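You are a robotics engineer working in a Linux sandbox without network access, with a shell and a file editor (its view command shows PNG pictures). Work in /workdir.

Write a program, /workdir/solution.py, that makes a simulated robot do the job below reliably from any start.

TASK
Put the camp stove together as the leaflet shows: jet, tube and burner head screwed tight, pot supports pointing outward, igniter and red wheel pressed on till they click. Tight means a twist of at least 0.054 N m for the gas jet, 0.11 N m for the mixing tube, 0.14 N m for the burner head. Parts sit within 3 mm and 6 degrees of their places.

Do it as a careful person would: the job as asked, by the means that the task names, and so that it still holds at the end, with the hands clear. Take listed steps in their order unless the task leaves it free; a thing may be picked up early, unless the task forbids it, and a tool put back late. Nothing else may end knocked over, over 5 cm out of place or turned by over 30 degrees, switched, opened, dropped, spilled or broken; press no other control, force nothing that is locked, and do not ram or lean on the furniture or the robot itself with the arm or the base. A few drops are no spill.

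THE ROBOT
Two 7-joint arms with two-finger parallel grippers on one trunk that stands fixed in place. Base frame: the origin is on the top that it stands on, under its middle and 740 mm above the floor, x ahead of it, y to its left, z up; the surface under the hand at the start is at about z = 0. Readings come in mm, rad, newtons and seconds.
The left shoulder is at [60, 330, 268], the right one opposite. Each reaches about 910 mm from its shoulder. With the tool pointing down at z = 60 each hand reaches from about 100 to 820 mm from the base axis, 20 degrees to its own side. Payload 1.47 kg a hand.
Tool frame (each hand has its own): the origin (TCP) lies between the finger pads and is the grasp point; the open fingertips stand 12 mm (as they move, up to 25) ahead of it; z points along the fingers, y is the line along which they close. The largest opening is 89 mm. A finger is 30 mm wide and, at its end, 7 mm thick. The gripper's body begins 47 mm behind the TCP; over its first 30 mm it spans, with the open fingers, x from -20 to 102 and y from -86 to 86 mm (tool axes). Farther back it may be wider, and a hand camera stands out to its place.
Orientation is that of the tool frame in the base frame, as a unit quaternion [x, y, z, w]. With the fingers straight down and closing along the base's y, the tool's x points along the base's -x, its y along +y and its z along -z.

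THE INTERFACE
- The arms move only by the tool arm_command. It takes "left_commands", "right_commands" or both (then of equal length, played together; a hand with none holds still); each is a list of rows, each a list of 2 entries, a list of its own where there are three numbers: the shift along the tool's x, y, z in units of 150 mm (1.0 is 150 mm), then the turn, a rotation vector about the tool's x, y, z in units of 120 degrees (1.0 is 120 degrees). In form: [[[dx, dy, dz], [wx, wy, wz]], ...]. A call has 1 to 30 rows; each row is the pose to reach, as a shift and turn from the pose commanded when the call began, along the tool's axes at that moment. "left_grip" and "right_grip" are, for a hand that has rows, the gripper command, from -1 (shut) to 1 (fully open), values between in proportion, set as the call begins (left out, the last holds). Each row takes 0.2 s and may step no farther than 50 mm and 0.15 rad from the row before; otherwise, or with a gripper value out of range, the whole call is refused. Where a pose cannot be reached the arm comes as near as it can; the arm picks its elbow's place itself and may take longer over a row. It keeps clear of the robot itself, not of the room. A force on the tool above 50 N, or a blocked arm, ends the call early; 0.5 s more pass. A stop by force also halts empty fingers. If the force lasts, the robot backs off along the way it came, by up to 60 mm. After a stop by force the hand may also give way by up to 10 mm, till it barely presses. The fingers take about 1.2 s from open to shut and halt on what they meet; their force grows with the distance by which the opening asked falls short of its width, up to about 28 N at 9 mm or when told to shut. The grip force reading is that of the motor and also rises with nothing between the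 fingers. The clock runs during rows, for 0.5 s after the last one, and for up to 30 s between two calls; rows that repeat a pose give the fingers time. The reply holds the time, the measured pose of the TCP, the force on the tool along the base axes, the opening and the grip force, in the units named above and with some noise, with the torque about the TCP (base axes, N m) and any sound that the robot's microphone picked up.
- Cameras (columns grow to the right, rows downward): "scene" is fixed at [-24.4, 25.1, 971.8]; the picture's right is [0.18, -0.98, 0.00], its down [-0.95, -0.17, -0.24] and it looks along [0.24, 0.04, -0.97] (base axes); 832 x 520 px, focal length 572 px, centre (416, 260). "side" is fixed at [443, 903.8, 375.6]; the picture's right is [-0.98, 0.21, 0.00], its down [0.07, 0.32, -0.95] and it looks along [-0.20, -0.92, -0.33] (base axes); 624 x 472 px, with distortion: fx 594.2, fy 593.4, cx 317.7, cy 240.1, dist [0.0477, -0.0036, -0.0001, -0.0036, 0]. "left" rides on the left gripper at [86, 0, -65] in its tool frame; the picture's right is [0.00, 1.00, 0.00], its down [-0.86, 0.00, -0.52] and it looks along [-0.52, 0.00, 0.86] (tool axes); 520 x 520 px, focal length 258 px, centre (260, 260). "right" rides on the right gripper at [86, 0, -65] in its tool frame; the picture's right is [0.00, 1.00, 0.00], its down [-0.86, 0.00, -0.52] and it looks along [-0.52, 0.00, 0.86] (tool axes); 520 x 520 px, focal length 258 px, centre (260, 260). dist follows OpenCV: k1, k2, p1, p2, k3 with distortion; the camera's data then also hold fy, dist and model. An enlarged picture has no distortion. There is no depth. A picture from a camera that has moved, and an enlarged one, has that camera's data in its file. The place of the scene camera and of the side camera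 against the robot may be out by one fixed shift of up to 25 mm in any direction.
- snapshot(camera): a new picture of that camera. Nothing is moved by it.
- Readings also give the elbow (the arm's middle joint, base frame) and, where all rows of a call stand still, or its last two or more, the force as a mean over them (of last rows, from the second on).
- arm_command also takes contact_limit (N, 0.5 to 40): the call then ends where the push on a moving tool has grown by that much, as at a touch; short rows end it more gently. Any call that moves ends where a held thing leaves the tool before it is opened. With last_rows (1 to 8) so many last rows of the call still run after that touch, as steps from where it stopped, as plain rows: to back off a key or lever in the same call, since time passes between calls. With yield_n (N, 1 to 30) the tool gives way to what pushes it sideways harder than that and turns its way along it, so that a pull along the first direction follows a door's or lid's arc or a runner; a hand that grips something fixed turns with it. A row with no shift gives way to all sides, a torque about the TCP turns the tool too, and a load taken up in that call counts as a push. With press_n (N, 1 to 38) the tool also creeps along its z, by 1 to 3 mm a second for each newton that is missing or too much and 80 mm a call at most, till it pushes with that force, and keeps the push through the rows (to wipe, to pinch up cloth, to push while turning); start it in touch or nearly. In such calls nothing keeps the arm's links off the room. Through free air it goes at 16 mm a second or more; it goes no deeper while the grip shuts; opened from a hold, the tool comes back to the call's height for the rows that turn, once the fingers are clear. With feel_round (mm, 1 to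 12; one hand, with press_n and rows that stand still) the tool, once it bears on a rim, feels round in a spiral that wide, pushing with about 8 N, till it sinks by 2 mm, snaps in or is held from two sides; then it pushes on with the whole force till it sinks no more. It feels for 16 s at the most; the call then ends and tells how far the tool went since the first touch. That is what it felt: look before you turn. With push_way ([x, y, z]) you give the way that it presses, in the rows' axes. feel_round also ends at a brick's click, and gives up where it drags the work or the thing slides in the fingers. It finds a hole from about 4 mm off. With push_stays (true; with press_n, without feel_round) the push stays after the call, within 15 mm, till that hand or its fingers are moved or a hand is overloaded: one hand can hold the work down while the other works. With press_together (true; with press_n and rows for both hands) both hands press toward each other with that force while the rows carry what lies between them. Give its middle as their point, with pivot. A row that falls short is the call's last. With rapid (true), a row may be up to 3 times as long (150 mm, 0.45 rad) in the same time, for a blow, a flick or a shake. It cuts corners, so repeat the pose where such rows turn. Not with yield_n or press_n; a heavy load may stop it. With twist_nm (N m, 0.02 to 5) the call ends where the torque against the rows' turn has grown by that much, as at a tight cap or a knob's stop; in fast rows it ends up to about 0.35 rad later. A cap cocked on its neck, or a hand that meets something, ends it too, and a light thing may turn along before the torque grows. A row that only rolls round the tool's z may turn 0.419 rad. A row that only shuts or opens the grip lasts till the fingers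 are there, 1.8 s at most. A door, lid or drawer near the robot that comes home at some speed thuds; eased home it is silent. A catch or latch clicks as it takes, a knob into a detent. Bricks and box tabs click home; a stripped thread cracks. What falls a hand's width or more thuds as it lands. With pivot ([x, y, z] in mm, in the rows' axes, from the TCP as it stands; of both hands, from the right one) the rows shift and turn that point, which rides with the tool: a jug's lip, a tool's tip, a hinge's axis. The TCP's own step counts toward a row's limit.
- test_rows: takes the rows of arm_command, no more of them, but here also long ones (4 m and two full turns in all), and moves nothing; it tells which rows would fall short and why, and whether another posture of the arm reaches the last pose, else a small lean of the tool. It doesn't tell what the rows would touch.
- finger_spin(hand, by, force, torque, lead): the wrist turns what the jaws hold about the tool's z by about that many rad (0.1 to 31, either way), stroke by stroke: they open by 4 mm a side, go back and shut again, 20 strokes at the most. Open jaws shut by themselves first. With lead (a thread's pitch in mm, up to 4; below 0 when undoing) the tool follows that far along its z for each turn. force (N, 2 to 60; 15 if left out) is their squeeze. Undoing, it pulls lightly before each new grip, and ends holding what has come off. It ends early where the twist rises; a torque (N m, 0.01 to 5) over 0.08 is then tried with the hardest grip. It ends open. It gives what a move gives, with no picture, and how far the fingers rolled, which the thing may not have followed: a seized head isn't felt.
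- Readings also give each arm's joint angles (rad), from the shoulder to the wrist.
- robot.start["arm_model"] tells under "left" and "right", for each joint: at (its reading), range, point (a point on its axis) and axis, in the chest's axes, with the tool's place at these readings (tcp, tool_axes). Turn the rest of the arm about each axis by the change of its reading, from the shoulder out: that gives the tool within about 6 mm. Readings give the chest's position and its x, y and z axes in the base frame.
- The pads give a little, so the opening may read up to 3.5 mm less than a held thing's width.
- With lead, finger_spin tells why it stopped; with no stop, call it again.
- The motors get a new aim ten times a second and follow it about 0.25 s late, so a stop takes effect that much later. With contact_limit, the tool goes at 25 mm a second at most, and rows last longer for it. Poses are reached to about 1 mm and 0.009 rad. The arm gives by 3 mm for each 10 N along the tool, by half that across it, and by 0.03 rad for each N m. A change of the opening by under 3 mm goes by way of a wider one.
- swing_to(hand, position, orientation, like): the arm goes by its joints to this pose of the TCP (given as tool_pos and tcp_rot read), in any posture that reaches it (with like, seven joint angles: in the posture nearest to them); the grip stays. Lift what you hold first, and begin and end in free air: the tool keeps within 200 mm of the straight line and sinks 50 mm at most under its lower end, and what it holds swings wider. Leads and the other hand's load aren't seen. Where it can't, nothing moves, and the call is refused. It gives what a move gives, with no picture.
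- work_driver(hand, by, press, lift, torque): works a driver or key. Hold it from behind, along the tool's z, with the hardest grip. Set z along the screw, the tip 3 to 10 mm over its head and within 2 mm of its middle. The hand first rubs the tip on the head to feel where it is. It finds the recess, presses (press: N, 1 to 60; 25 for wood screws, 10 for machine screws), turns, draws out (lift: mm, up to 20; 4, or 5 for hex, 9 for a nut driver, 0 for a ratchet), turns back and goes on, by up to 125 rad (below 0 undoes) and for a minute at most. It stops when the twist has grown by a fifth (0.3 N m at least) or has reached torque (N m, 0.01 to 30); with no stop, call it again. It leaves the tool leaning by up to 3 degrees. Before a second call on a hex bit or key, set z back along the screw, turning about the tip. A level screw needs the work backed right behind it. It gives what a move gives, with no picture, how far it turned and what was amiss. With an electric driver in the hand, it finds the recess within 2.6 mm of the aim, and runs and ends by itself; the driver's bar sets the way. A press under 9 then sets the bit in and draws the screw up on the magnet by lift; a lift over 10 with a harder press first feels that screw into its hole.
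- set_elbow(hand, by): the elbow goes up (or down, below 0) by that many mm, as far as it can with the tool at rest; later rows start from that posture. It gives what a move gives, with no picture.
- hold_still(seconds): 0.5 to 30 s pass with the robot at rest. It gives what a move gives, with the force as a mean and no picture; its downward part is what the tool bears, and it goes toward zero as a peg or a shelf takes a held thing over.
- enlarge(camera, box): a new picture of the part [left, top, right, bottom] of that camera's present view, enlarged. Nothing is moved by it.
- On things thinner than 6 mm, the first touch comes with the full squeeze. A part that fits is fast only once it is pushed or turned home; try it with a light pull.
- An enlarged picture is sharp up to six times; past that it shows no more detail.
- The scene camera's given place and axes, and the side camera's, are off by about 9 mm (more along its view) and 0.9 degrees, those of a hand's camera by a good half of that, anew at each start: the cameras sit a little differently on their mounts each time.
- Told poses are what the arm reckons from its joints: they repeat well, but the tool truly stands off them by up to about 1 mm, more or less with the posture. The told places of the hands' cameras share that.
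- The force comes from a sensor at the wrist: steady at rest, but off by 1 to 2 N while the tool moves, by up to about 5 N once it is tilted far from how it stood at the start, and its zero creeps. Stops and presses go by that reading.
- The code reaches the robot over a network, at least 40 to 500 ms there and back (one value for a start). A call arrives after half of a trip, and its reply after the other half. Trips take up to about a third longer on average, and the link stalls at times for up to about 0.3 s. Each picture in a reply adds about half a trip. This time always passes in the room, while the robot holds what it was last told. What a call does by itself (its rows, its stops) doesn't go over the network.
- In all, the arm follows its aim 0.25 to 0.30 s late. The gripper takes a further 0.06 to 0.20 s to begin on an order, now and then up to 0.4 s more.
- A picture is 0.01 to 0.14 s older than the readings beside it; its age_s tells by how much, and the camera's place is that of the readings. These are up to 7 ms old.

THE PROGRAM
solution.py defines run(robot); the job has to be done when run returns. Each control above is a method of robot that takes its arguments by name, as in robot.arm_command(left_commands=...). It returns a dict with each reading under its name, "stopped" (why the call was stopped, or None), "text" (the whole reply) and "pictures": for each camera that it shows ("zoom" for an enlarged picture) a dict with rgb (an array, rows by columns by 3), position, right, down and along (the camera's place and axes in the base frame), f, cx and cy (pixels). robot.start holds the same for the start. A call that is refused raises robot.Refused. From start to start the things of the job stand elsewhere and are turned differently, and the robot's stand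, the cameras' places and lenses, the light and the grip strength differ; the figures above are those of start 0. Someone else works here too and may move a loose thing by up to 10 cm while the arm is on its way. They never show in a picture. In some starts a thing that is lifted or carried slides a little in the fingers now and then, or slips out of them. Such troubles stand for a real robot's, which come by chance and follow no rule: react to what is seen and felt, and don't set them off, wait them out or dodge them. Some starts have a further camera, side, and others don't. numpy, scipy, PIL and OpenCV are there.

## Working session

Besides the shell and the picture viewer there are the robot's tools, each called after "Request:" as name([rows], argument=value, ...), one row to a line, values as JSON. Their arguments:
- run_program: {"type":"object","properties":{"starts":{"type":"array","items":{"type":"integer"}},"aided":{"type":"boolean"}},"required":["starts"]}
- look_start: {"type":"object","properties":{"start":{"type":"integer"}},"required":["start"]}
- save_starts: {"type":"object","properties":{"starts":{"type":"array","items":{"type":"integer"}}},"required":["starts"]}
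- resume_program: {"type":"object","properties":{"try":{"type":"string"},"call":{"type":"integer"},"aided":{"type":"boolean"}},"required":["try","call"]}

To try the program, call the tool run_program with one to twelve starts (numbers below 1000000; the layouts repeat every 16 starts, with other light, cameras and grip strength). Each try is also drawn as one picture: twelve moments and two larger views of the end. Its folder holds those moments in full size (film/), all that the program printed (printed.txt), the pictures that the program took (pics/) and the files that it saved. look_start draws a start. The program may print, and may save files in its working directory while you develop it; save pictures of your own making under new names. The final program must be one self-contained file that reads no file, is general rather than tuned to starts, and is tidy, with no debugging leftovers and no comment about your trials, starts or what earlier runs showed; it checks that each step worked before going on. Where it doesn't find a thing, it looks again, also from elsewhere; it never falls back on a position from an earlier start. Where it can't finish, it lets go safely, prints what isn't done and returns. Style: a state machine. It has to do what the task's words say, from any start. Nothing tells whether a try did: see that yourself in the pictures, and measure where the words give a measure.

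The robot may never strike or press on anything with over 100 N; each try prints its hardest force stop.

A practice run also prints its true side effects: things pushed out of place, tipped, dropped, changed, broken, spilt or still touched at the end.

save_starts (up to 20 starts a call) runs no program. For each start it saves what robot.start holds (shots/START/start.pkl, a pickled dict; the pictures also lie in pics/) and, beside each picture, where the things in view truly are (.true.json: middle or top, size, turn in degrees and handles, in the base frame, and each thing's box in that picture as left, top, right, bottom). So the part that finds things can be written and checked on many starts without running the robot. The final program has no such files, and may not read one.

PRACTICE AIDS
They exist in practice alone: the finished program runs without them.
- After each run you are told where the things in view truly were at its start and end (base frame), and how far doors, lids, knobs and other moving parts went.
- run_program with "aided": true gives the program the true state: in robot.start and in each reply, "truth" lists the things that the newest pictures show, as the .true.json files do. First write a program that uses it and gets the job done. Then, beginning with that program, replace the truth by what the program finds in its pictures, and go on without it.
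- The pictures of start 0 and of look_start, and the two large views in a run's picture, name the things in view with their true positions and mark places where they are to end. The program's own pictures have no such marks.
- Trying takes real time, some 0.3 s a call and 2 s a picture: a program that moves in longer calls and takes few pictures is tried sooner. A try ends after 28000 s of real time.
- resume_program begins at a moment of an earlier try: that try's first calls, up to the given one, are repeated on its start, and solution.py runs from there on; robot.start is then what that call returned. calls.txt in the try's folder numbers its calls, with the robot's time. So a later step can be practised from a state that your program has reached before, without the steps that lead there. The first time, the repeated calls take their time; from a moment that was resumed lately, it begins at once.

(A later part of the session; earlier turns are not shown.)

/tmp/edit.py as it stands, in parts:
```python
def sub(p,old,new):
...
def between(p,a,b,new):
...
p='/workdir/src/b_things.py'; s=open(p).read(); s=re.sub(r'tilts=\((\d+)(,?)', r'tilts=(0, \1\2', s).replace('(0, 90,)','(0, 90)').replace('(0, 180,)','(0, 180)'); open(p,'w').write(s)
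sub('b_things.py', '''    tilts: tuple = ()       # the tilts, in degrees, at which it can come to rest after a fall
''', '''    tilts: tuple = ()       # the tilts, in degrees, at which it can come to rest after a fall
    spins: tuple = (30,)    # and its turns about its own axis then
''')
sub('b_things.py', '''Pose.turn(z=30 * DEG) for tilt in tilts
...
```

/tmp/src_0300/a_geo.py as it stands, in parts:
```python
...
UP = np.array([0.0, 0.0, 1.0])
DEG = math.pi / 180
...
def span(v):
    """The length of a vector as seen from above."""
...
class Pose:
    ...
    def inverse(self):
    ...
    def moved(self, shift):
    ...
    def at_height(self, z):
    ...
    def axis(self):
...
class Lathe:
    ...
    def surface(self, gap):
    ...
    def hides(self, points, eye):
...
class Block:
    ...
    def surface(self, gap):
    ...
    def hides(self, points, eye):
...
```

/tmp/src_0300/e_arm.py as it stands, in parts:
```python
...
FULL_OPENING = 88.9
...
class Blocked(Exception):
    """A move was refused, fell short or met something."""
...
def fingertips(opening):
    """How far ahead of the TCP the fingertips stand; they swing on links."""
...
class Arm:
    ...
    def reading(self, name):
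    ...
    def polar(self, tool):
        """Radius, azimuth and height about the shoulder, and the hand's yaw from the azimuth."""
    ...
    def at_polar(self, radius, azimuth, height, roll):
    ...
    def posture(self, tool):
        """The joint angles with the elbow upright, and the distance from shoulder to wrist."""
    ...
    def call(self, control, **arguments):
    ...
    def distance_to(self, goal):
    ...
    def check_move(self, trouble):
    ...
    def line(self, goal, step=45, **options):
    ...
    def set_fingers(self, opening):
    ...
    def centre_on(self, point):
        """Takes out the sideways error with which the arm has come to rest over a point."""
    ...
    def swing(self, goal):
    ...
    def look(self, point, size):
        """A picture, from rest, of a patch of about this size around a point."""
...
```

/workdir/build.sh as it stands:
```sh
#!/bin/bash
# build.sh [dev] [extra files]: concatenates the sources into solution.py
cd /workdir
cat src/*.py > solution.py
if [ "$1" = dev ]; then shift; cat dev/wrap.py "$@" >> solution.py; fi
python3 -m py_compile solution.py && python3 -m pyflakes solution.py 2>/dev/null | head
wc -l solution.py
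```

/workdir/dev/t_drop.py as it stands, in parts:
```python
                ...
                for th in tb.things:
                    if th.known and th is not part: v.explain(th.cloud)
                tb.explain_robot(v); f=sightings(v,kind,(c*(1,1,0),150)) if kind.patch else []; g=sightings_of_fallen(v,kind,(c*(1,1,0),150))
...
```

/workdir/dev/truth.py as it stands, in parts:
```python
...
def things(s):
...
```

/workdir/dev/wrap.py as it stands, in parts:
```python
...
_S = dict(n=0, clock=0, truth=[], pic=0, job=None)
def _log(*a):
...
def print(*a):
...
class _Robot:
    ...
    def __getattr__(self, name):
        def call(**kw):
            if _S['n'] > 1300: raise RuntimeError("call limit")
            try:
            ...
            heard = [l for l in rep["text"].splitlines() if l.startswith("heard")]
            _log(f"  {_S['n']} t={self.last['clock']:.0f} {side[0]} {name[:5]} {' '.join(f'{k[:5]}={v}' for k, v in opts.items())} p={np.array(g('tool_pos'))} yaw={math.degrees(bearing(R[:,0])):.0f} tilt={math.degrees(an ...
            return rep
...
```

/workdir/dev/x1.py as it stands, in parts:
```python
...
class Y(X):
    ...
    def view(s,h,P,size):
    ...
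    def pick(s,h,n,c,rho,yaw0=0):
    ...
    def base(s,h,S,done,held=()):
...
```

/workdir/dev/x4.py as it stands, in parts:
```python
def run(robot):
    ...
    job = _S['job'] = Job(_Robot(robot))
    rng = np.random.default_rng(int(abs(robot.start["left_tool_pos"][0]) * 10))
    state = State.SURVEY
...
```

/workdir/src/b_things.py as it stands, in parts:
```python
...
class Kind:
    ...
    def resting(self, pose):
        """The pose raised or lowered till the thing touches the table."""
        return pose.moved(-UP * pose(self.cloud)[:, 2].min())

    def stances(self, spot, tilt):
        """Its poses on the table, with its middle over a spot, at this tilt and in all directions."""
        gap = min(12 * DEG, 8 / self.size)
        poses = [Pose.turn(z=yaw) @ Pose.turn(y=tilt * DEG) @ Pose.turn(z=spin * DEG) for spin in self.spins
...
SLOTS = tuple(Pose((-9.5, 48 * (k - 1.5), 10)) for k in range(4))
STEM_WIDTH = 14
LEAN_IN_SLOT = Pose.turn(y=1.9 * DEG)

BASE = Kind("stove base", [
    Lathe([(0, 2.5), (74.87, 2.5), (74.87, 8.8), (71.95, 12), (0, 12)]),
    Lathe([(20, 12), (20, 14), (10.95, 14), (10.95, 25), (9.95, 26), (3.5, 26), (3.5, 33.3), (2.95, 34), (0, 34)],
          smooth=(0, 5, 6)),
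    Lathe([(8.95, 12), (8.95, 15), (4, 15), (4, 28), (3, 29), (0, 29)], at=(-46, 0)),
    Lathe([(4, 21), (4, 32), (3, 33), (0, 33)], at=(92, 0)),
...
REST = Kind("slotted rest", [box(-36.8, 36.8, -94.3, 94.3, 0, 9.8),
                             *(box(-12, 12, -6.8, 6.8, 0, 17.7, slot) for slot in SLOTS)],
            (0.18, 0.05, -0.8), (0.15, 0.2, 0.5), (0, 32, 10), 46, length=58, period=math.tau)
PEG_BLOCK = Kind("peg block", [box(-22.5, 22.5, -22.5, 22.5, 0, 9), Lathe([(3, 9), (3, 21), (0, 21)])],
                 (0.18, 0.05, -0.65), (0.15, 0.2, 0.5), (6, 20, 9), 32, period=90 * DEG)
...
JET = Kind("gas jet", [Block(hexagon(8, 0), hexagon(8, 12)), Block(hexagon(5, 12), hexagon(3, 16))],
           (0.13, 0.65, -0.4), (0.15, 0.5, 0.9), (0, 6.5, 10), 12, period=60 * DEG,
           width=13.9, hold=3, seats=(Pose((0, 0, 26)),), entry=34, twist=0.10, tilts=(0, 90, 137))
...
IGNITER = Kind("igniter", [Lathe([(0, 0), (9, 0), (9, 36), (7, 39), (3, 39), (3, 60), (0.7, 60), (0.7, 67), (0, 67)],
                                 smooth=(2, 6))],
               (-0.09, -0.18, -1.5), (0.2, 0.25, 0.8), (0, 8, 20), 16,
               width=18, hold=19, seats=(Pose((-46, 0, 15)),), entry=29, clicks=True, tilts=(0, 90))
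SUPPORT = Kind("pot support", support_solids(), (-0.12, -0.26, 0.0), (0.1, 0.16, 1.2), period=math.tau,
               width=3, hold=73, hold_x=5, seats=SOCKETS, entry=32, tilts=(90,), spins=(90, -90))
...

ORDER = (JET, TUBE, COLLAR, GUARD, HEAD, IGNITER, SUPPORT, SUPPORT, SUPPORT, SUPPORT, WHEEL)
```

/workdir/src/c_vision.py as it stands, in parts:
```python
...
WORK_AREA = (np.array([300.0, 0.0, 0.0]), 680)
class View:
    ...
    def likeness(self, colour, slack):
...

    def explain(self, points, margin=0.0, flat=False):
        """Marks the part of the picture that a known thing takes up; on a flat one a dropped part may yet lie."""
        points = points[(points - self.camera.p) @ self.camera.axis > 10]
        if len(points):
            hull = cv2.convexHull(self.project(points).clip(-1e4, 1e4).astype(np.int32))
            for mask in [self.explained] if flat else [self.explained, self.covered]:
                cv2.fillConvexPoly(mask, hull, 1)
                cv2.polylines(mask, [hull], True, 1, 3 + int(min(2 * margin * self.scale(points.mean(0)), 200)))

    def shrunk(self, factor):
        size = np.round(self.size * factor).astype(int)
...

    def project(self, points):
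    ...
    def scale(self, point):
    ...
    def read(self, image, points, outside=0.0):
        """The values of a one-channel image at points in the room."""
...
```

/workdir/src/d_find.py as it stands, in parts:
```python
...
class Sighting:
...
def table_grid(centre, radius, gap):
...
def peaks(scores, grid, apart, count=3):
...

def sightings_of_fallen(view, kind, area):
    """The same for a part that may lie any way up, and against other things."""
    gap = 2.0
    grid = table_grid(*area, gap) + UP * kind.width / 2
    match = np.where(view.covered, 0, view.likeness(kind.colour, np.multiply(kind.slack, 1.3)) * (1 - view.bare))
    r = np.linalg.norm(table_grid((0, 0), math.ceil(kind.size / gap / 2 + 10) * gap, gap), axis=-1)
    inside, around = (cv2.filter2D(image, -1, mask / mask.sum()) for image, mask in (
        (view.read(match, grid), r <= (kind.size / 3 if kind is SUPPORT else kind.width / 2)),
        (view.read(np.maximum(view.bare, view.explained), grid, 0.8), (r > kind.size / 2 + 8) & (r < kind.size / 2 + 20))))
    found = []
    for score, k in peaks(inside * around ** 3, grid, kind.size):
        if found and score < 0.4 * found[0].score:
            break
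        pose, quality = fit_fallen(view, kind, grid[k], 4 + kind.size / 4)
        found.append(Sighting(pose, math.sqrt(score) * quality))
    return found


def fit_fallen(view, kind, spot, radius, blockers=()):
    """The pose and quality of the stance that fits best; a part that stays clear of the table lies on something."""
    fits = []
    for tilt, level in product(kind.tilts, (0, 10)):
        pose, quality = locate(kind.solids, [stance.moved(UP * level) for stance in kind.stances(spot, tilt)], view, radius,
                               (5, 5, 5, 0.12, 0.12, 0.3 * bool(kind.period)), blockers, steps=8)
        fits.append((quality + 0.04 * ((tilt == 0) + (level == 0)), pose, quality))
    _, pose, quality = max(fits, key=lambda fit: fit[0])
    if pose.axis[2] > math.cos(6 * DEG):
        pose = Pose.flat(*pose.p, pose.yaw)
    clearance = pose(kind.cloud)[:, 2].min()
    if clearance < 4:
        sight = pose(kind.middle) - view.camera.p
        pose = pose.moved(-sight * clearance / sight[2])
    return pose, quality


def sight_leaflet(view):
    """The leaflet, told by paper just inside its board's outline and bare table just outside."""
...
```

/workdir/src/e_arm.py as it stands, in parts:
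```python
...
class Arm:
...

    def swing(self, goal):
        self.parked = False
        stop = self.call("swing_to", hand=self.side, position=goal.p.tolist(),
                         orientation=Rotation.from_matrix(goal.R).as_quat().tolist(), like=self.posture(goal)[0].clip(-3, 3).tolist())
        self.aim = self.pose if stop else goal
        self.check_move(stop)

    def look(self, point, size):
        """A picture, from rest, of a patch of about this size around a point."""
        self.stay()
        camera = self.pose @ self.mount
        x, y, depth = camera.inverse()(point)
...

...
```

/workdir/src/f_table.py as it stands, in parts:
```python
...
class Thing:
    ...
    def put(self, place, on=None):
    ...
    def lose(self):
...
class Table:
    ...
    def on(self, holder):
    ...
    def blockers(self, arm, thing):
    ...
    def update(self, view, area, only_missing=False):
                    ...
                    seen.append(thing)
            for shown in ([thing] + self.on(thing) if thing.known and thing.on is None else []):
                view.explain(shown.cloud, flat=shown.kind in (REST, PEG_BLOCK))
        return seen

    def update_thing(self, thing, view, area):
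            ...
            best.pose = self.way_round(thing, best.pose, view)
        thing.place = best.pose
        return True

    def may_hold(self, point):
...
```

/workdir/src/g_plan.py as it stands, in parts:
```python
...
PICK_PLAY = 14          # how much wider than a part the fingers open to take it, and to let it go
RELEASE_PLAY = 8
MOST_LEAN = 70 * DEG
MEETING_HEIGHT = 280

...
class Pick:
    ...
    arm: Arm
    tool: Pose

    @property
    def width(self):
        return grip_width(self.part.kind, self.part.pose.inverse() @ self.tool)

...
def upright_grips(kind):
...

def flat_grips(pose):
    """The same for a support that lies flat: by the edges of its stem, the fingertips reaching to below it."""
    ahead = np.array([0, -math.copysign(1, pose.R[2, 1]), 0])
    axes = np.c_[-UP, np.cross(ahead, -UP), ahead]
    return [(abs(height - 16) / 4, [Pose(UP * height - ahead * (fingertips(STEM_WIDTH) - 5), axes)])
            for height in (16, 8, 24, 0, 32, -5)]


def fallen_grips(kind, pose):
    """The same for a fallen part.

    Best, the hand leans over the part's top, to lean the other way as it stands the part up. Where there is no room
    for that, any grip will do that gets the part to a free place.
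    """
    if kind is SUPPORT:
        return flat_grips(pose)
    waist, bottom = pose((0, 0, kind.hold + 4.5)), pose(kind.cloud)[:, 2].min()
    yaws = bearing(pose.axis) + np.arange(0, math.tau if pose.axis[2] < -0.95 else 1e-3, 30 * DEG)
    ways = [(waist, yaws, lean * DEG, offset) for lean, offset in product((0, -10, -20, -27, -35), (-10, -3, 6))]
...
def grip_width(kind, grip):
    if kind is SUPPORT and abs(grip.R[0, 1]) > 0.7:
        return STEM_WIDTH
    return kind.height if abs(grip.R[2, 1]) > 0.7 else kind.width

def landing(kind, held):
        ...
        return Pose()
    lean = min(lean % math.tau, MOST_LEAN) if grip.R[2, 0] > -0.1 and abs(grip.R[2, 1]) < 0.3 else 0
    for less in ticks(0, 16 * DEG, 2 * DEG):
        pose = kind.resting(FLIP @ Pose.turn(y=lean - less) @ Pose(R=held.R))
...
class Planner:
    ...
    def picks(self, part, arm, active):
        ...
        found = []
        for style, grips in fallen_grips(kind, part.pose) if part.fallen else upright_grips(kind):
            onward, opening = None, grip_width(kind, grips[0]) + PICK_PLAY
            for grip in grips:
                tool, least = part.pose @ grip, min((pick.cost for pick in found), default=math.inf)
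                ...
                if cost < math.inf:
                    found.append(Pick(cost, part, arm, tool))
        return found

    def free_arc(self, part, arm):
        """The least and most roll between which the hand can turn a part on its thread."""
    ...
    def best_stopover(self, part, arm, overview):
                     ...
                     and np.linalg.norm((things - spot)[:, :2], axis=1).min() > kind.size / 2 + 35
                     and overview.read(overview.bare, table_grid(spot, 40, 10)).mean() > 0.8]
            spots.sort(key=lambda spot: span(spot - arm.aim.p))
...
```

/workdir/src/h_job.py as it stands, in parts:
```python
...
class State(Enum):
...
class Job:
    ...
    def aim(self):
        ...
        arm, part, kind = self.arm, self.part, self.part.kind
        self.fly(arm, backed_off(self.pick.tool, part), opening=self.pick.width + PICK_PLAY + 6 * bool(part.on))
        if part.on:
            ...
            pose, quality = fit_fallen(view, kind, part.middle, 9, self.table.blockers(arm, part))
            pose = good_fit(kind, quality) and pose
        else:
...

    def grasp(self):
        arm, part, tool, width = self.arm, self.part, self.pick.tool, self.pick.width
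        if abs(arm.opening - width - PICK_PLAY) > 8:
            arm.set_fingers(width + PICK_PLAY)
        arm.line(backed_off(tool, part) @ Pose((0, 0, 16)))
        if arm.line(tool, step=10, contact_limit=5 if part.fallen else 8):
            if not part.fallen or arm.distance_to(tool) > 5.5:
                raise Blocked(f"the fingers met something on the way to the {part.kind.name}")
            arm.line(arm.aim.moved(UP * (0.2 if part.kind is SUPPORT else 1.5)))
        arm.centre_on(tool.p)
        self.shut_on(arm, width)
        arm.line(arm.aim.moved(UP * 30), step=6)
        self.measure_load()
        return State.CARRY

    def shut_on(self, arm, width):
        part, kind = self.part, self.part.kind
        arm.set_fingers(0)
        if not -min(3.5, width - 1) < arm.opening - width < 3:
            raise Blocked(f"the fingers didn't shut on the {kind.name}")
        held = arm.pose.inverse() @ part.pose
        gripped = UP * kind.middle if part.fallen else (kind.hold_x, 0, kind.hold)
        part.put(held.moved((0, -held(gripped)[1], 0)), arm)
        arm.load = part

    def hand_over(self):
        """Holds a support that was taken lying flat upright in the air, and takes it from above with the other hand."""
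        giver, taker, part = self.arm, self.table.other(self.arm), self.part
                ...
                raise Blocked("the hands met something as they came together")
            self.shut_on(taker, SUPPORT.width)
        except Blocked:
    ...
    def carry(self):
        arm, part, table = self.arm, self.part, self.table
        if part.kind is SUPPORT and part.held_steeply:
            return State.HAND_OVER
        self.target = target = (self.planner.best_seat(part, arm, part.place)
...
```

```bash
cd /workdir; cp -r src /tmp/src_0345; cat /tmp/e.py - > /tmp/edit.py <<'EOF'
# arm: elbow side
between('e_arm.py','    def swing(self, goal):','    def look(self','''    def swing(self, goal):
        """Close to its shoulder the arm only gets down with the elbow swung out, and that goes to one side alone."""
        like = self.posture(goal)[0].clip(-3, 3)
        like[2] = -60 * DEG * (self.posture(goal.at_height(30))[0][3] > 179 * DEG)
        self.parked = False
        stop = self.call("swing_to", hand=self.side, position=goal.p.tolist(),
                         orientation=Rotation.from_matrix(goal.R).as_quat().tolist(), like=like.tolist())
        self.aim = self.pose if stop else goal
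        self.check_move(stop)

''')
# plan
sub('g_plan.py','''RELEASE_PLAY = 8
''','''RELEASE_PLAY = 8
NARROW_PLAY = 6         # to take it from a tight place
''')
sub('g_plan.py','''    tool: Pose

    @property
    def width''','''    tool: Pose
    play: float = PICK_PLAY

    @property
    def width''')
between('g_plan.py','def flat_grips(pose):','def fallen_grips','''def flat_grips(pose):
    """The same for a support that lies flat: by the edges of its stem or head, the fingertips reaching to below it."""
    ahead = np.array([0, -math.copysign(1, pose.R[2, 1]), 0])
    places = [(0, height, STEM_WIDTH) for height in (16, 8, 24, 0, 32, -5, 40, 48, -9)]
    places += [(9.5, height, HEAD_WIDTH) for height in (87, 95, 79)]
    styles = []
    for camera_side, (x, height, width) in product((-UP, UP), places):
        grip = Pose((x, 0, height) - ahead * (fingertips(width) - 5), np.c_[camera_side, np.cross(ahead, camera_side), ahead])
        styles.append((abs(height - 16) / 4 + 60 * (not can_hand_over(grip)), [grip]))
    return styles


def can_hand_over(grip):
    """Whether a hand that holds a support like this leaves the other hand room to take it from above."""
    return grip.R[2, 0] < -0.9 and grip.p[2] < 55


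''')
sub('g_plan.py','''        return STEM_WIDTH
    return kind.height''','''        return STEM_WIDTH if grip.p[2] < 66 else HEAD_WIDTH
    return kind.height''')
sub('g_plan.py','''    lean = min(lean % math.tau, MOST_LEAN) if grip.R[2, 0] > -0.1 and abs(grip.R[2, 1]) < 0.3 else 0
''','''    can_erect = kind is not SUPPORT and grip.R[2, 0] > -0.1 and abs(grip.R[2, 1]) < 0.3
    lean = min(lean % math.tau, MOST_LEAN) * can_erect
''')
sub('g_plan.py','''            break
    return pose


def backed_off''','''            break
    return pose.moved(-pose(kind.middle) * (1, 1, 0))


def backed_off''')
sub('g_plan.py','''        for style, grips in fallen_grips(kind, part.pose) if part.fallen else upright_grips(kind):
            onward, opening = None, grip_width(kind, grips[0]) + PICK_PLAY
''','''        styles = fallen_grips(kind, part.pose) if part.fallen else upright_grips(kind)
        for play, (style, grips) in product((PICK_PLAY, NARROW_PLAY), styles):
            style += 40 * (play < PICK_PLAY)
            onward, opening = None, grip_width(kind, grips[0]) + play
''')
sub('g_plan.py','found.append(Pick(cost, part, arm, tool))\n        return found\n\n    def free_arc','found.append(Pick(cost, part, arm, tool, play))\n        return found\n\n    def free_arc')
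sub('g_plan.py','''        if kind is SUPPORT:
            places = [(table.rest''','''        if kind is SUPPORT and not steep:
            places = [(table.rest''')
sub('g_plan.py','table_grid(spot, 40, 10)','table_grid(spot, max(40, kind.size / 2), 10)')
sub('b_things.py','STEM_WIDTH = 14\n','STEM_WIDTH, HEAD_WIDTH = 14, 53\n')
# job
sub('h_job.py','opening=self.pick.width + PICK_PLAY + 6 * bool(part.on))','opening=self.pick.width + self.pick.play + 6 * bool(part.on))')
between('h_job.py','    def grasp(self):','    def hand_over(self):','''    def grasp(self):
        arm, part, tool, width = self.arm, self.part, self.pick.tool, self.pick.width
        if not -1 < arm.opening - width - self.pick.play < 1 + 7 * bool(part.on):
            arm.set_fingers(width + self.pick.play)
        arm.line(backed_off(tool, part) @ Pose((0, 0, 16)))
        if self.pick.play < PICK_PLAY:
            arm.centre_on(arm.aim.p)
        if arm.line(tool.moved(arm.aim.p - backed_off(tool, part)((0, 0, 16))), step=10, contact_limit=5 if part.fallen else 8):
            if not part.fallen or arm.distance_to(tool) > 5.5:
                raise Blocked(f"the fingers met something on the way to the {part.kind.name}")
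            arm.line(arm.aim.moved(UP * (0.2 + fingertips(width) - fingertips(arm.opening))))
        arm.centre_on(tool.p)
        self.shut_on(arm, tool, width)
        arm.line(arm.aim.moved(UP * 30), step=6)
        self.measure_load()
        return State.CARRY

    def shut_on(self, arm, tool, width):
        part = self.part
        arm.set_fingers(0)
        if not -min(3.5, width - 1) < arm.opening - width < 3:
            raise Blocked(f"the fingers didn't shut on the {part.kind.name}")
        off_centre = arm.pose.inverse()(tool.p)[1]
        part.put((arm.pose.inverse() @ part.pose).moved((0, -off_centre, 0)), arm)
        arm.load = part

''')
sub('h_job.py','self.shut_on(taker, SUPPORT.width)','self.shut_on(taker, tool, SUPPORT.width)')
sub('h_job.py','if part.kind is SUPPORT and part.held_steeply:\n            return State.HAND_OVER','if part.kind is SUPPORT and can_hand_over(part.place.inverse()):\n            return State.HAND_OVER')
# seeing
between('c_vision.py','    def explain(self','    def shrunk','''    def explain(self, points, margin=0.0, flat=False):
        """Marks the part of the picture that a known thing takes up; on a flat one a dropped part may yet lie."""
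        points = points[(points - self.camera.p) @ self.camera.axis > 10]
        if len(points):
            hull = cv2.convexHull(self.project(points).clip(-1e4, 1e4).astype(np.int32))
            for mask in [self.explained] if flat else [self.explained, self.covered]:
                cv2.fillConvexPoly(mask, hull, 1)
                cv2.polylines(mask, [hull], True, 1, 3 + int(min(2 * margin * self.scale(points.mean(0)), 200)))

''')
sub('f_table.py','''            for shown in ([thing] + self.on(thing) if thing.known and thing.on is None else []):
                view.explain(shown.cloud, flat=shown.kind in (REST, PEG_BLOCK))
        return seen
''','''            if thing.known and thing.on is None:
                self.explain_thing(thing, view)
        return seen

    def explain_thing(self, thing, view):
        flat = thing.kind in (BASE, REST, PEG_BLOCK)
        view.explain(thing.cloud, flat=flat)
        for solid in thing.kind.solids[1:] if flat else []:
            view.explain(thing.pose(solid.surface(10)))
        for other in self.on(thing):
            self.explain_thing(other, view)
''')
between('d_find.py','def sightings_of_fallen','def fit_fallen','''def sightings_of_fallen(view, kind, area):
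    """The same for a part that may lie any way up, and on or against other things."""
    gap = 2.0
    grid = table_grid(*area, gap) + UP * max(kind.width / 2, 6)
    match = view.likeness(kind.colour, np.multiply(kind.slack, 1.6 if kind is SUPPORT else 1.3))
    match *= 1 - np.where(view.explained, view.likeness(REST.colour, REST.slack), view.bare)
    inside = view.read(np.where(view.covered, 0.2 * match, match), grid)
    around = view.read(np.maximum(view.bare, view.explained * (1 - match * (1 - view.covered))), grid, 0.8)
    scores = np.zeros(inside.shape)
    for tilt in kind.tilts:
        for stance in kind.stances(np.zeros(3), tilt):
            shape, border = silhouette(stance(kind.cloud), gap)
            scores = np.maximum(scores, cv2.filter2D(inside, -1, shape) * cv2.filter2D(around, -1, border).clip(0) ** 3)
    found = []
    for score, k in peaks(scores, grid, kind.size / 2 + 10):
        if found and math.sqrt(score) < found[0].score:
            break
        pose, quality = fit_fallen(view, kind, grid[k], 10)
        found.append(Sighting(pose, math.sqrt(score) * quality))
    return found


def silhouette(points, gap):
    """Filters that take the mean over a shape seen from above, and over a band around it."""
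    half = math.ceil((np.abs(points[:, :2]).max() + 16) / gap)
    outside = np.ones((2 * half + 1, 2 * half + 1), np.uint8)
    columns, rows = np.round(points[:, :2] / gap + half).astype(int).T
    outside[rows, columns] = 0
    distance = gap * cv2.distanceTransform(outside, cv2.DIST_L2, 3)
    return [mask / mask.sum() for mask in (distance == 0, (distance > 6) & (distance < 15))]


''')
sub('../dev/t_drop.py',"if th.known and th is not part: v.explain(th.cloud)","if th.known and th is not part and th.on is None: tb.explain_thing(th,v)")
EOF
python3 /tmp/edit.py && ./build.sh dev; export OMP_NUM_THREADS=1 OPENBLAS_NUM_THREADS=1; (python3 dev/t_drop.py 12 > /tmp/d12.txt 2>&1 &) ; python3 dev/t_drop.py 8 > /tmp/d8.txt 2>&1; python3 dev/t_drop.py 3 > /tmp/d3.txt 2>&1; cat /tmp/d12.txt /tmp/d8.txt /tmp/d3.txt | cut -c1-250
```

```text
2101 solution.py
12 as jet z8 tilt 137 | up 0.49@4 | any 0.68@3/89 | close q=0.46 err=[-0.12 -1.76 -0.31] tilt=138 pick 46 lean 0 w=14 -> cost 12 at [548.71 407.29   6.49] tilt 68 lean 70  3.7s
12 g tube z29 tilt   0 | up 0.46@1 | any 0.59@3/0 | close q=0.88 err=[-0.39 -0.56 -0.5 ] tilt=0 pick 11 lean 0 2.6s
12 collar z20 tilt  90 2.6s
12  guard z13 tilt  18 | up 0.45@0 | any 0.58@0/8 | close q=0.44 err=[ 3.79 -5.21 -5.01] tilt=177 pick 66 lean 0 w=58 -> cost 10 at [549.05 406.13  31.8 ] tilt 112 lean 70  2.8s
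12 r head z16 tilt 180 | up 0.56@8 | any 0.80@1/179 | close q=0.72 err=[ 0.08  0.36 -0.5 ] tilt=180 pick 44 lean 35 w=40 -> cost 8 at [547.29 444.74  18.12] tilt 75 lean 70  3.6s
12 gniter z31 tilt   0 | up 0.79@1 | any 0.75@1/0 | close q=0.97 err=[-0.54  0.77  2.5 ] tilt=0 pick 10 lean 0 2.9s
12 upport z12 tilt  90 | up  | any 0.89@2/87 | close q=0.89 err=[-0.84 -0.49 -2.71] tilt=89 pick 5 lean 2 1.7s
12 upport z12 tilt  90 | up  | any 0.80@2/86 | close q=0.91 err=[ 4.76 -5.3  -7.45] tilt=87 NOPICK 1.4s
12 upport z2 tilt  90 | up  | any 0.85@1/90 0.85@78/90 | close q=0.75 err=[ 0.96  0.39 -0.29] tilt=90 pick 12 lean 0 1.7s
12 upport z4 tilt  91 | up  | any 0.69@49/85 | close q=0.82 err=[-0.03 -0.63 -0.39] tilt=90 pick 67 lean 4 2.0s
12  wheel z15 tilt  90 | up 0.40@2 | any 0.83@1/85 | close q=0.59 err=[-0.17 -0.52 -0.01] tilt=92 pick 30 lean 0 w=30 -> cost 8 at [ 580.56 -203.17    6.16] tilt 22 lean 70  3.9s
8 as jet z8 tilt   0 | up 0.51@1 | any 0.62@1/0 | close q=0.94 err=[-0.47  0.11  0.  ] tilt=0 pick 18 lean 0 2.5s
8 g tube z22 tilt  72 | up 0.24@27 | any 0.59@3/88 | close q=0.42 err=[-3.33 -4.55 -7.14] tilt=92 NOPICK 1.1s
8 collar z23 tilt   0 | up  | any 0.45@1/0 | close q=0.89 err=[-0.15  0.23 -1.22] tilt=0 pick 15 lean 0 2.1s
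8  guard z7 tilt 180 | up 0.41@3 | any 0.65@1/179 | close q=0.71 err=[ 0.25  0.22 -0.25] tilt=180 pick 62 lean 0 w=58 -> cost 10 at [548.93 436.2   31.72] tilt 110 lean 70  3.7s
8 r head z19 tilt  67 | up 0.60@0 | any 0.72@0/66 | close q=0.48 err=[-0.97  0.15  0.17] tilt=64 pick 10 lean 10 w=40 -> cost 8 at [520. 430.   0.] tilt 0 lean 54  5.7s
8 gniter z9 tilt  90 | up 0.29@23 0.23@7 | any 0.76@4/89 | close q=0.84 err=[-3.32 -1.42  0.31] tilt=89 pick 77 lean 0 w=67 -> cost 5 at [430.03 -83.5    8.91] tilt 89 lean 0  8.4s
8 upport z12 tilt  90 8.4s
8 upport z12 tilt  90 | up  | any 0.58@7/88 0.40@58/90 0.22@60/90 | close q=0.85 err=[-0.69  0.44 -1.29] tilt=90 NOPICK 1.5s
8 upport z8 tilt  81 | up  | any 0.81@3/87 | close q=0.91 err=[-0.13 -0.19 -0.83] tilt=82 pick 10 lean 13 2.0s
8  wheel z16 tilt 111 | up 0.28@4 | any 0.50@1/84 0.20@98/0 0.27@62/89 | close q=0.24 err=[-3.04 -4.57 -7.25] tilt=0 pick 29 lean 17 2.2s
3 as jet z19 tilt  90 | up  | any 0.76@6/90 | close q=0.53 err=[  7.01   0.53 -11.74] tilt=92 NOPICK 0.9s
3 g tube z15 tilt  90 | up 0.23@13 0.16@18 | any 0.59@1/96 | close q=0.83 err=[ 0.15 -0.33 -0.51] tilt=90 pick 71 lean 0 w=57 -> cost 4 at [300.24 276.77  14.64] tilt 90 lean 0  5.5s
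3 collar z28 tilt  23 | up  | any 0.27@8/0 0.24@47/86 0.16@36/95 | close q=0.54 err=[-5.38 -5.5  -8.5 ] tilt=90 pick 32 lean 10 w=39 -> cost 13 at [489.74 521.38   3.76] tilt 10 lean 70  3.6s
3  guard z7 tilt   0 | up 0.76@1 | any 0.77@1/0 | close q=0.96 err=[ 0.18 -0.36 -0.3 ] tilt=0 pick 13 lean 0 1.5s
3 gniter z21 tilt  90 | up  | any 0.74@5/85 | close q=0.97 err=[ 2.76 -2.18 -0.54] tilt=89 NOPICK 0.8s
3 upport z12 tilt  90 0.8s
3 upport z12 tilt  90 | up  | any 0.79@2/86 0.70@89/93 | close q=0.85 err=[-0.08  0.24 -0.47] tilt=90 NOPICK 1.4s
3 upport z2 tilt  90 | up  | any 0.91@1/91 | close q=0.69 err=[0.12 0.03 0.04] tilt=90 pick 89 lean 1 1.9s
3  wheel z15 tilt  90 | up 0.30@2 | any 0.52@0/89 | close q=0.69 err=[-0.1  -0.08 -0.16] tilt=90 NOPICK 0.6s
```

```bash
cd /workdir; sed -n 100,220p src/a_geo.py; grep -n "fit_fallen\|sightings_of_fallen" src/*.py dev/*.py | cut -c1-170
```

```text
class Lathe:
    """A solid of revolution, given by its (radius, height) profile."""

    def __init__(self, profile, at=(0, 0), smooth=()):
        self.profile = np.array(profile, float)
        self.at = np.array([at[0], at[1], 0.0])
        self.creases = [k for k, (r, _) in enumerate(profile) if r > 0 and k not in smooth]

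    def surface(self, gap):
        rings = np.vstack([ticks(a, b, gap) for a, b in zip(self.profile, self.profile[1:])])
        return self.at + np.array([heading(a) * r + UP * z for r, z in rings
                                   for a in np.linspace(0, math.tau, 1 + int(math.tau * r / gap), endpoint=False)])

    def edges(self, eye, gap):
        eye = eye - self.at
        points, tangents = [], []
        for r, z in self.profile[self.creases]:
            a = np.linspace(0, math.tau, max(16, int(math.tau * r / gap)), endpoint=False)
            points.append(np.c_[r * np.cos(a), r * np.sin(a), np.full_like(a, z)])
            tangents.append(np.c_[-np.sin(a), np.cos(a), np.zeros_like(a)])
        for (r0, z0), (r1, z1) in zip(self.profile, self.profile[1:]):
            if abs(z1 - z0) < 0.3:
                continue
            cos = (r0 + (r1 - r0) * (eye[2] - z0) / (z1 - z0)) / max(span(eye), 1e-6)
            if abs(cos) >= 1:
                continue
            n = max(1, int(math.hypot(r1 - r0, z1 - z0) / gap))
            t = (np.arange(n)[:, None] + 0.5) / n
            for side in (-1, 1):
                out = heading(bearing(eye) + side * math.acos(cos))
                along = out * (r1 - r0) + UP * (z1 - z0)
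                points.append(out * r0 + UP * z0 + t * along)
                tangents.append(np.tile(unit(along), (n, 1)))
        return np.vstack(points) + self.at, np.vstack(tangents)

    def hides(self, points, eye):
        p, d = points - self.at, unit(eye - points)
        hidden = np.zeros(len(p), bool)
        with np.errstate(all="ignore"):
            for (r0, z0), (r1, z1) in zip(self.profile, self.profile[1:]):
                if abs(z1 - z0) < 1e-6:
                    t = (z0 - p[:, 2]) / d[:, 2]
                    r = np.hypot(p[:, 0] + t * d[:, 0], p[:, 1] + t * d[:, 1])
                    hidden |= (t > 0.3) & (r > min(r0, r1)) & (r < max(r0, r1))
                    continue
                slope = (r1 - r0) / (z1 - z0)
                r, grow = r0 + slope * (p[:, 2] - z0), slope * d[:, 2]
                a = d[:, 0] ** 2 + d[:, 1] ** 2 - grow ** 2
                b = p[:, 0] * d[:, 0] + p[:, 1] * d[:, 1] - r * grow
                root = np.sqrt(b * b - a * (p[:, 0] ** 2 + p[:, 1] ** 2 - r * r))
                for t in ((-b - root) / a, (-b + root) / a):
                    z = p[:, 2] + t * d[:, 2]
                    hidden |= (t > 0.3) & (z > min(z0, z1)) & (z < max(z0, z1))
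        return hidden


class Block:
    """A convex solid between two matching polygons; lines are the edges that show in a picture."""

    def __init__(self, bottom, top, pose=None, lines=None):
        pose = pose or Pose()
        self.low, self.high = low, high = pose(bottom), pose(top)
        nxt = np.roll(np.arange(len(low)), -1)
        self.lines = (np.concatenate([np.stack(pair, 1) for pair in ((low, low[nxt]), (high, high[nxt]), (low, high))])
                      if lines is None else pose(np.reshape(lines, (-1, 2, 3))))
        cap = np.cross(low[1] - low[0], low[2] - low[1])
        self.normals = unit(np.vstack([np.cross(low[nxt] - low, high - low), cap, cap]))
        anchors = np.vstack([low, low[0], high[0]])
        self.normals *= np.sign(np.sum(self.normals * (anchors - (low + high).mean(0) / 2), 1))[:, None]
        self.offsets = np.sum(self.normals * anchors, 1)

    def surface(self, gap):
        rims = list(ticks(self.low, self.high, gap * math.sqrt(len(self.low))))
        for cap in (self.low, self.high):
            rims += list(ticks(cap, np.broadcast_to(cap.mean(0), cap.shape), gap * 3))
        return np.vstack([ticks(a, b, gap) for rim in rims for a, b in ring_of(list(rim))])

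    def edges(self, eye, gap):
        points, tangents = [np.zeros((0, 3))], [np.zeros((0, 3))]
        for a, b in self.lines:
            n = max(1, int(np.linalg.norm(b - a) / gap))
            points.append(a + (np.arange(n)[:, None] + 0.5) / n * (b - a))
            tangents.append(np.tile(unit(b - a), (n, 1)))
        return np.vstack(points), np.vstack(tangents)

    def hides(self, points, eye):
        rate = unit(eye - points) @ self.normals.T
        rate[np.abs(rate) < 1e-9] = 1e-9
        t = (self.offsets - 0.02 - points @ self.normals.T) / rate
        enter = np.where(rate < 0, t, 0).max(1).clip(0)
        leave = np.where(rate > 0, t, np.inf).min(1)
        return leave > enter + 0.1


def rectangle(x0, x1, y0, y1, z):
    return [(x0, y0, z), (x1, y0, z), (x1, y1, z), (x0, y1, z)]


def hexagon(r, z):
    return [heading(k * 60 * DEG) * r + UP * z for k in range(6)]


def ring_of(corners):
    return list(zip(corners, corners[1:] + corners[:1]))


def box(x0, x1, y0, y1, z0, z1, pose=None, lines=None):
    return Block(rectangle(x0, x1, y0, y1, z0), rectangle(x0, x1, y0, y1, z1), pose, lines)


def plate(polygon, thickness, lines=None):
    return Block([(x, -thickness / 2, z) for x, z in polygon], [(x, thickness / 2, z) for x, z in polygon], lines=lines)


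def surface_of(solids, gap):
    points = np.vstack([solid.surface(gap) for solid in solids])
    return points[np.unique(np.round(points / (0.7 * gap)), axis=0, return_index=True)[1]]


src/d_find.py:56:def sightings_of_fallen(view, kind, area):
src/d_find.py:73:        pose, quality = fit_fallen(view, kind, grid[k], 10)
src/d_find.py:88:def fit_fallen(view, kind, spot, radius, blockers=()):
src/f_table.py:136:        found += sightings_of_fallen(view, thing.kind, area) if thing.disturbed else []
src/h_job.py:309:            pose, quality = fit_fallen(view, kind, part.middle, 9, self.table.blockers(arm, part))
dev/t_drop.py:16:                tb.explain_robot(v); f=sightings(v,kind,(c*(1,1,0),150)) if kind.patch else []; g=sightings_of_fallen(v,kind,(c*(1,1,0),150))
dev/t_drop.py:19:                part.put(Pose(c)); pose,q=fit_fallen(v,kind,c+(3,-3,0),9,tb.blockers(arm,part)); part.put(pose)
```

```bash
cd /workdir; cat /tmp/e.py - > /tmp/edit.py <<'EOF'
sub('d_find.py','''    """The pose and quality of the stance that fits best; a part that stays clear of the table lies on something."""''','''    """The pose and quality of the stance that fits best, on the table or on something flat."""''')
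between('d_find.py','''    if pose.axis[2] > math.cos(6 * DEG):''','def sight_leaflet','''    return (Pose.flat(*pose.p, pose.yaw) if pose.axis[2] > math.cos(6 * DEG) else pose), quality


''')
sub('f_table.py','''        thing.place = best.pose
        return True
''','''        thing.place = self.settled(thing, best.pose, view) if thing.disturbed else best.pose
        return True

    def settled(self, part, pose, view):
        """The pose moved along the line of sight till the part rests on what is under it, unless it is well clear of that."""
        sight = pose(part.kind.middle) - view.camera.p
        plates = [thing for thing in self.things if thing.kind in FLAT_KINDS and thing.known]

        def clearance(candidate):
            points = candidate(part.kind.cloud)
            ground = np.zeros(len(points))
            for thing in plates:
                solid = thing.kind.solids[0]
                over = solid.hides(thing.pose.inverse()(points) * (1.1, 1.05, 0) - UP, UP * 1e5)
                ground[over] = solid.surface(50)[:, 2].max()
            return (points[:, 2] - ground).min()

        if clearance(pose) > 4:
            return pose
        raised = (pose.moved(sight * rise / sight[2]) for rise in np.arange(-4, 30, 0.25))
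        return next((candidate for candidate in raised if clearance(candidate) > -0.13), pose)
''')
sub('f_table.py','flat = thing.kind in (BASE, REST, PEG_BLOCK)','flat = thing.kind in FLAT_KINDS')
sub('b_things.py','ORDER = (JET','FLAT_KINDS = (BASE, REST, PEG_BLOCK)     # a dropped part may lie on their first solid\nORDER = (JET')
sub('h_job.py','pose = good_fit(kind, quality) and pose','pose = good_fit(kind, quality) and self.table.settled(part, pose, view)')
sub('h_job.py','''        arm.line(backed_off(tool, part) @ Pose((0, 0, 16)))
        if self.pick.play < PICK_PLAY:
            arm.centre_on(arm.aim.p)
        if arm.line(tool.moved(arm.aim.p - backed_off(tool, part)((0, 0, 16))), step=10, contact_limit=5 if part.fallen else 8):
''','''        over = backed_off(tool, part) @ Pose((0, 0, 16))
        arm.line(over)
        if self.pick.play < PICK_PLAY:
            arm.centre_on(over.p)
        if arm.line(tool.moved(arm.aim.p - over.p), step=10, contact_limit=5 if part.fallen else 8):
''')
sub('../dev/t_drop.py',"tb.blockers(arm,part)); part.put(pose)","tb.blockers(arm,part)); pose=tb.settled(part,pose,v); part.put(pose)")
sub('../dev/t_drop.py',"        pass\n","""        if kind is SUPPORT:
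            for x in tb.things:
                if x.kind is SUPPORT: x.put(None)
""")
EOF
python3 /tmp/edit.py && ./build.sh dev; export OMP_NUM_THREADS=1 OPENBLAS_NUM_THREADS=1; (python3 dev/t_drop.py 12 > /tmp/d12.txt 2>&1 &) ; python3 dev/t_drop.py 8 > /tmp/d8.txt 2>&1; python3 dev/t_drop.py 3 > /tmp/d3.txt 2>&1; cat /tmp/d12.txt /tmp/d8.txt /tmp/d3.txt | sed 's/| up[^|]*//' | cut -c1-230
```

```text
2116 solution.py
12 as jet z8 tilt 137 | any 0.68@3/89 | close q=0.46 err=[-0.16 -1.8  -0.41] tilt=138 pick 46 lean 0 w=14 -> cost 12 at [548.71 407.29   6.49] tilt 68 lean 70  3.9s
12 g tube z29 tilt   0 | any 0.59@3/0 | close q=0.88 err=[-0.36 -0.58 -0.44] tilt=0 pick 11 lean 0 2.6s
12 collar z20 tilt  90 2.6s
12  guard z13 tilt  18 | any 0.58@2/8 | close q=0.44 err=[ 7.77 -9.16  5.54] tilt=177 pick 58 lean 27 w=58 -> cost 10 at [549.1  406.57  26.96] tilt 82 lean 70  2.9s
12 r head z16 tilt 180 | any 0.80@1/179 | close q=0.72 err=[ 0.03  0.38 -0.6 ] tilt=180 pick 44 lean 35 w=40 -> cost 8 at [547.29 444.74  18.12] tilt 75 lean 70  3.8s
12 gniter z31 tilt   0 | any 0.75@1/0 | close q=0.97 err=[-0.55  0.81  2.44] tilt=0 pick 10 lean 0 3.0s
12 upport z12 tilt  90 | any 0.89@2/87 | close q=0.89 err=[-0.15  0.28 -0.96] tilt=89 pick 5 lean 2 1.9s
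12 upport z12 tilt  90 | any 0.73@1/87 | close q=0.87 err=[ 0.21  0.06 -0.58] tilt=90 pick 80 lean 0 1.5s
12 upport z2 tilt  90 | any 0.85@1/90 0.85@78/90 | close q=0.75 err=[ 0.93  0.45 -0.41] tilt=90 pick 11 lean 0 1.7s
12 upport z4 tilt  91 | any 0.69@49/85 0.60@133/90 | close q=0.82 err=[-0.08 -0.68 -0.51] tilt=90 pick 65 lean 4 2.1s
12  wheel z15 tilt  90 | any 0.83@1/85 | close q=0.59 err=[-0.19 -0.55 -0.08] tilt=92 pick 30 lean 0 w=30 -> cost 8 at [ 580.56 -203.17    6.16] tilt 22 lean 70  4.1s
8 as jet z8 tilt   0 | any 0.62@1/0 | close q=0.94 err=[-0.49  0.15 -0.06] tilt=0 pick 18 lean 0 2.5s
8 g tube z22 tilt  72 | any 0.59@2/88 | close q=0.42 err=[-0.79  0.48  1.22] tilt=92 pick 86 lean 0 w=57 -> cost 5 at [169.76  13.24  15.72] tilt 92 lean 0  9.0s
8 collar z23 tilt   0 | any 0.45@1/0 | close q=0.89 err=[-0.85  0.95 -2.72] tilt=0 pick 17 lean 0 2.2s
8  guard z7 tilt 180 | any 0.64@1/179 | close q=0.77 err=[ 0.24  0.23 -0.26] tilt=180 pick 64 lean 0 w=58 -> cost 10 at [548.91 436.19  31.73] tilt 110 lean 70  4.0s
8 r head z19 tilt  67 | any 0.72@1/66 | close q=0.48 err=[-1.01  0.16  0.11] tilt=64 pick 10 lean 10 w=40 -> cost 8 at [520. 430.   0.] tilt 0 lean 54  5.8s
8 gniter z9 tilt  90 | any 0.76@5/89 | close q=0.84 err=[-3.33 -1.44  0.28] tilt=89 pick 77 lean 0 w=67 -> cost 5 at [430.03 -83.5    8.91] tilt 89 lean 0  8.8s
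8 upport z12 tilt  90 8.8s
8 upport z12 tilt  90 | any 0.74@97/90 0.69@7/88 | close q=0.73 err=[-0.26  0.77 -0.51] tilt=90 pick 82 lean 0 1.6s
8 upport z8 tilt  81 | any 0.81@3/87 | close q=0.91 err=[-0.14 -0.19 -0.85] tilt=82 pick 10 lean 13 2.0s
8  wheel z16 tilt 111 | any 0.50@1/84 0.20@98/0 0.27@62/89 | close q=0.24 err=[-3.09 -4.62 -7.35] tilt=0 pick 30 lean 17 2.1s
3 as jet z19 tilt  90 | any 0.76@6/90 | close q=0.53 err=[10.    6.56  0.2 ] tilt=92 pick 39 lean 10 w=14 -> cost 14 at [ 519.7  -171.68   14.87] tilt 12 lean 70  6.5s
3 g tube z15 tilt  90 | any 0.59@2/96 | close q=0.83 err=[ 0.08 -0.29 -0.63] tilt=90 pick 71 lean 0 w=57 -> cost 4 at [300.24 276.77  14.64] tilt 90 lean 0  6.1s
3 collar z28 tilt  23 | any 0.30@7/0 0.25@33/96 0.23@47/86 | close q=0.54 err=[ -0.19 -11.17   3.58] tilt=90 pick 11 lean 27 w=39 -> cost 12 at [489.98 400.02   0.  ] tilt 0 lean 63  4.2s
3  guard z7 tilt   0 | any 0.77@1/0 | close q=0.96 err=[ 0.16 -0.41 -0.38] tilt=0 pick 14 lean 0 1.6s
3 gniter z21 tilt  90 | any 0.74@4/85 | close q=0.97 err=[ 2.97 -1.73  0.21] tilt=89 NOPICK 0.9s
3 upport z12 tilt  90 0.9s
3 upport z12 tilt  90 | any 0.81@1/86 0.77@93/93 | close q=0.87 err=[-0.05  0.33 -0.18] tilt=90 pick 19 lean 1 1.2s
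3 upport z2 tilt  90 | any 0.91@1/91 0.80@89/91 | close q=0.69 err=[ 0.06  0.04 -0.04] tilt=90 pick 28 lean 1 1.8s
3  wheel z15 tilt  90 | any 0.52@1/89 | close q=0.69 err=[-0.03 -0.12 -0.04] tilt=90 NOPICK 0.5s
```

```bash
cd /workdir; cat > dev/x5.py <<'EOF'

def run(robot):
    job = _S['job'] = Job(_Robot(robot))
    rng = np.random.default_rng(int(abs(robot.start["left_tool_pos"][0]) * 10))
    try:
        state = State.SURVEY
        while state is not State.APPROACH:
            state = getattr(job, state.name.lower())()
        L = job.arms[0]
        seat = job.table.base.pose @ IGNITER.seats[0]
        if span(seat.p - L.shoulder) < 215:
            job.use(L)
            for roll in (-42, -58):
                r, az, _, _ = L.polar(seat)
                with suppress(Blocked):
                    job.fly(L, L.at_polar(r, az, 155, roll * DEG), opening=18)
                    L.line(L.aim.at_height(79), step=5, contact_limit=5)
                    L.line(L.aim.at_height(64), step=2, contact_limit=4)
                print("elbow probe", L.pose.p, np.array(L.reading("joint angles")) / DEG)
                job.get_clear(); job.park(L)
        for t in job.table.things:
            if t.kind in ORDER and t.kind is not SUPPORT: t.done = True
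        while state is not State.CARRY:
            state = getattr(job, state.name.lower())()
        arm, part = job.arm, job.part
        for t in job.table.things:
            if t.kind is SUPPORT and t is not part: t.done = True
        things = np.vstack([t.cloud for t in job.table.things if t.known and t is not part])
        spots = [s for s in table_grid(*WORK_AREA, 30).reshape(-1, 3) if 250 < span(s - arm.shoulder) < 520 and s[0] > 150
                 and np.linalg.norm((things - s)[:, :2], axis=1).min() > 90]
        spot = min(spots, key=lambda s: span(s - job.table.base.pose.p) + span(s - arm.aim.p))
        r, az, _, roll = arm.polar(Pose(spot, arm.aim.R))
        job.fly(arm, arm.at_polar(r, az, 135, rng.uniform(-2, 2)))
        with suppress(Blocked): arm.line(arm.aim @ Pose((0, 25, 0)), step=8, opening=30)
        arm.load = None; arm.squeezing = False; part.lose(); job.last_seen = spot
        job.get_clear(); arm.set_fingers(FULL_OPENING); job.look_around(spot, 200)
        job.inspect = lambda: State.DONE
        job.survey = job.next
        job.run()
    except Exception:
        _log(_tb.format_exc()); builtins.print(_tb.format_exc())
    builtins.print("clock", job.robot.last["clock"], "calls", _S['n'])
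EOF
sed -i "s/if _S\['n'\] > 1300/if _S['n'] > _S.get('limit', 1300)/" dev/wrap.py; echo "_S['limit']=210" >> dev/x5.py; ./build.sh dev dev/x5.py
```

```text
2159 solution.py
```

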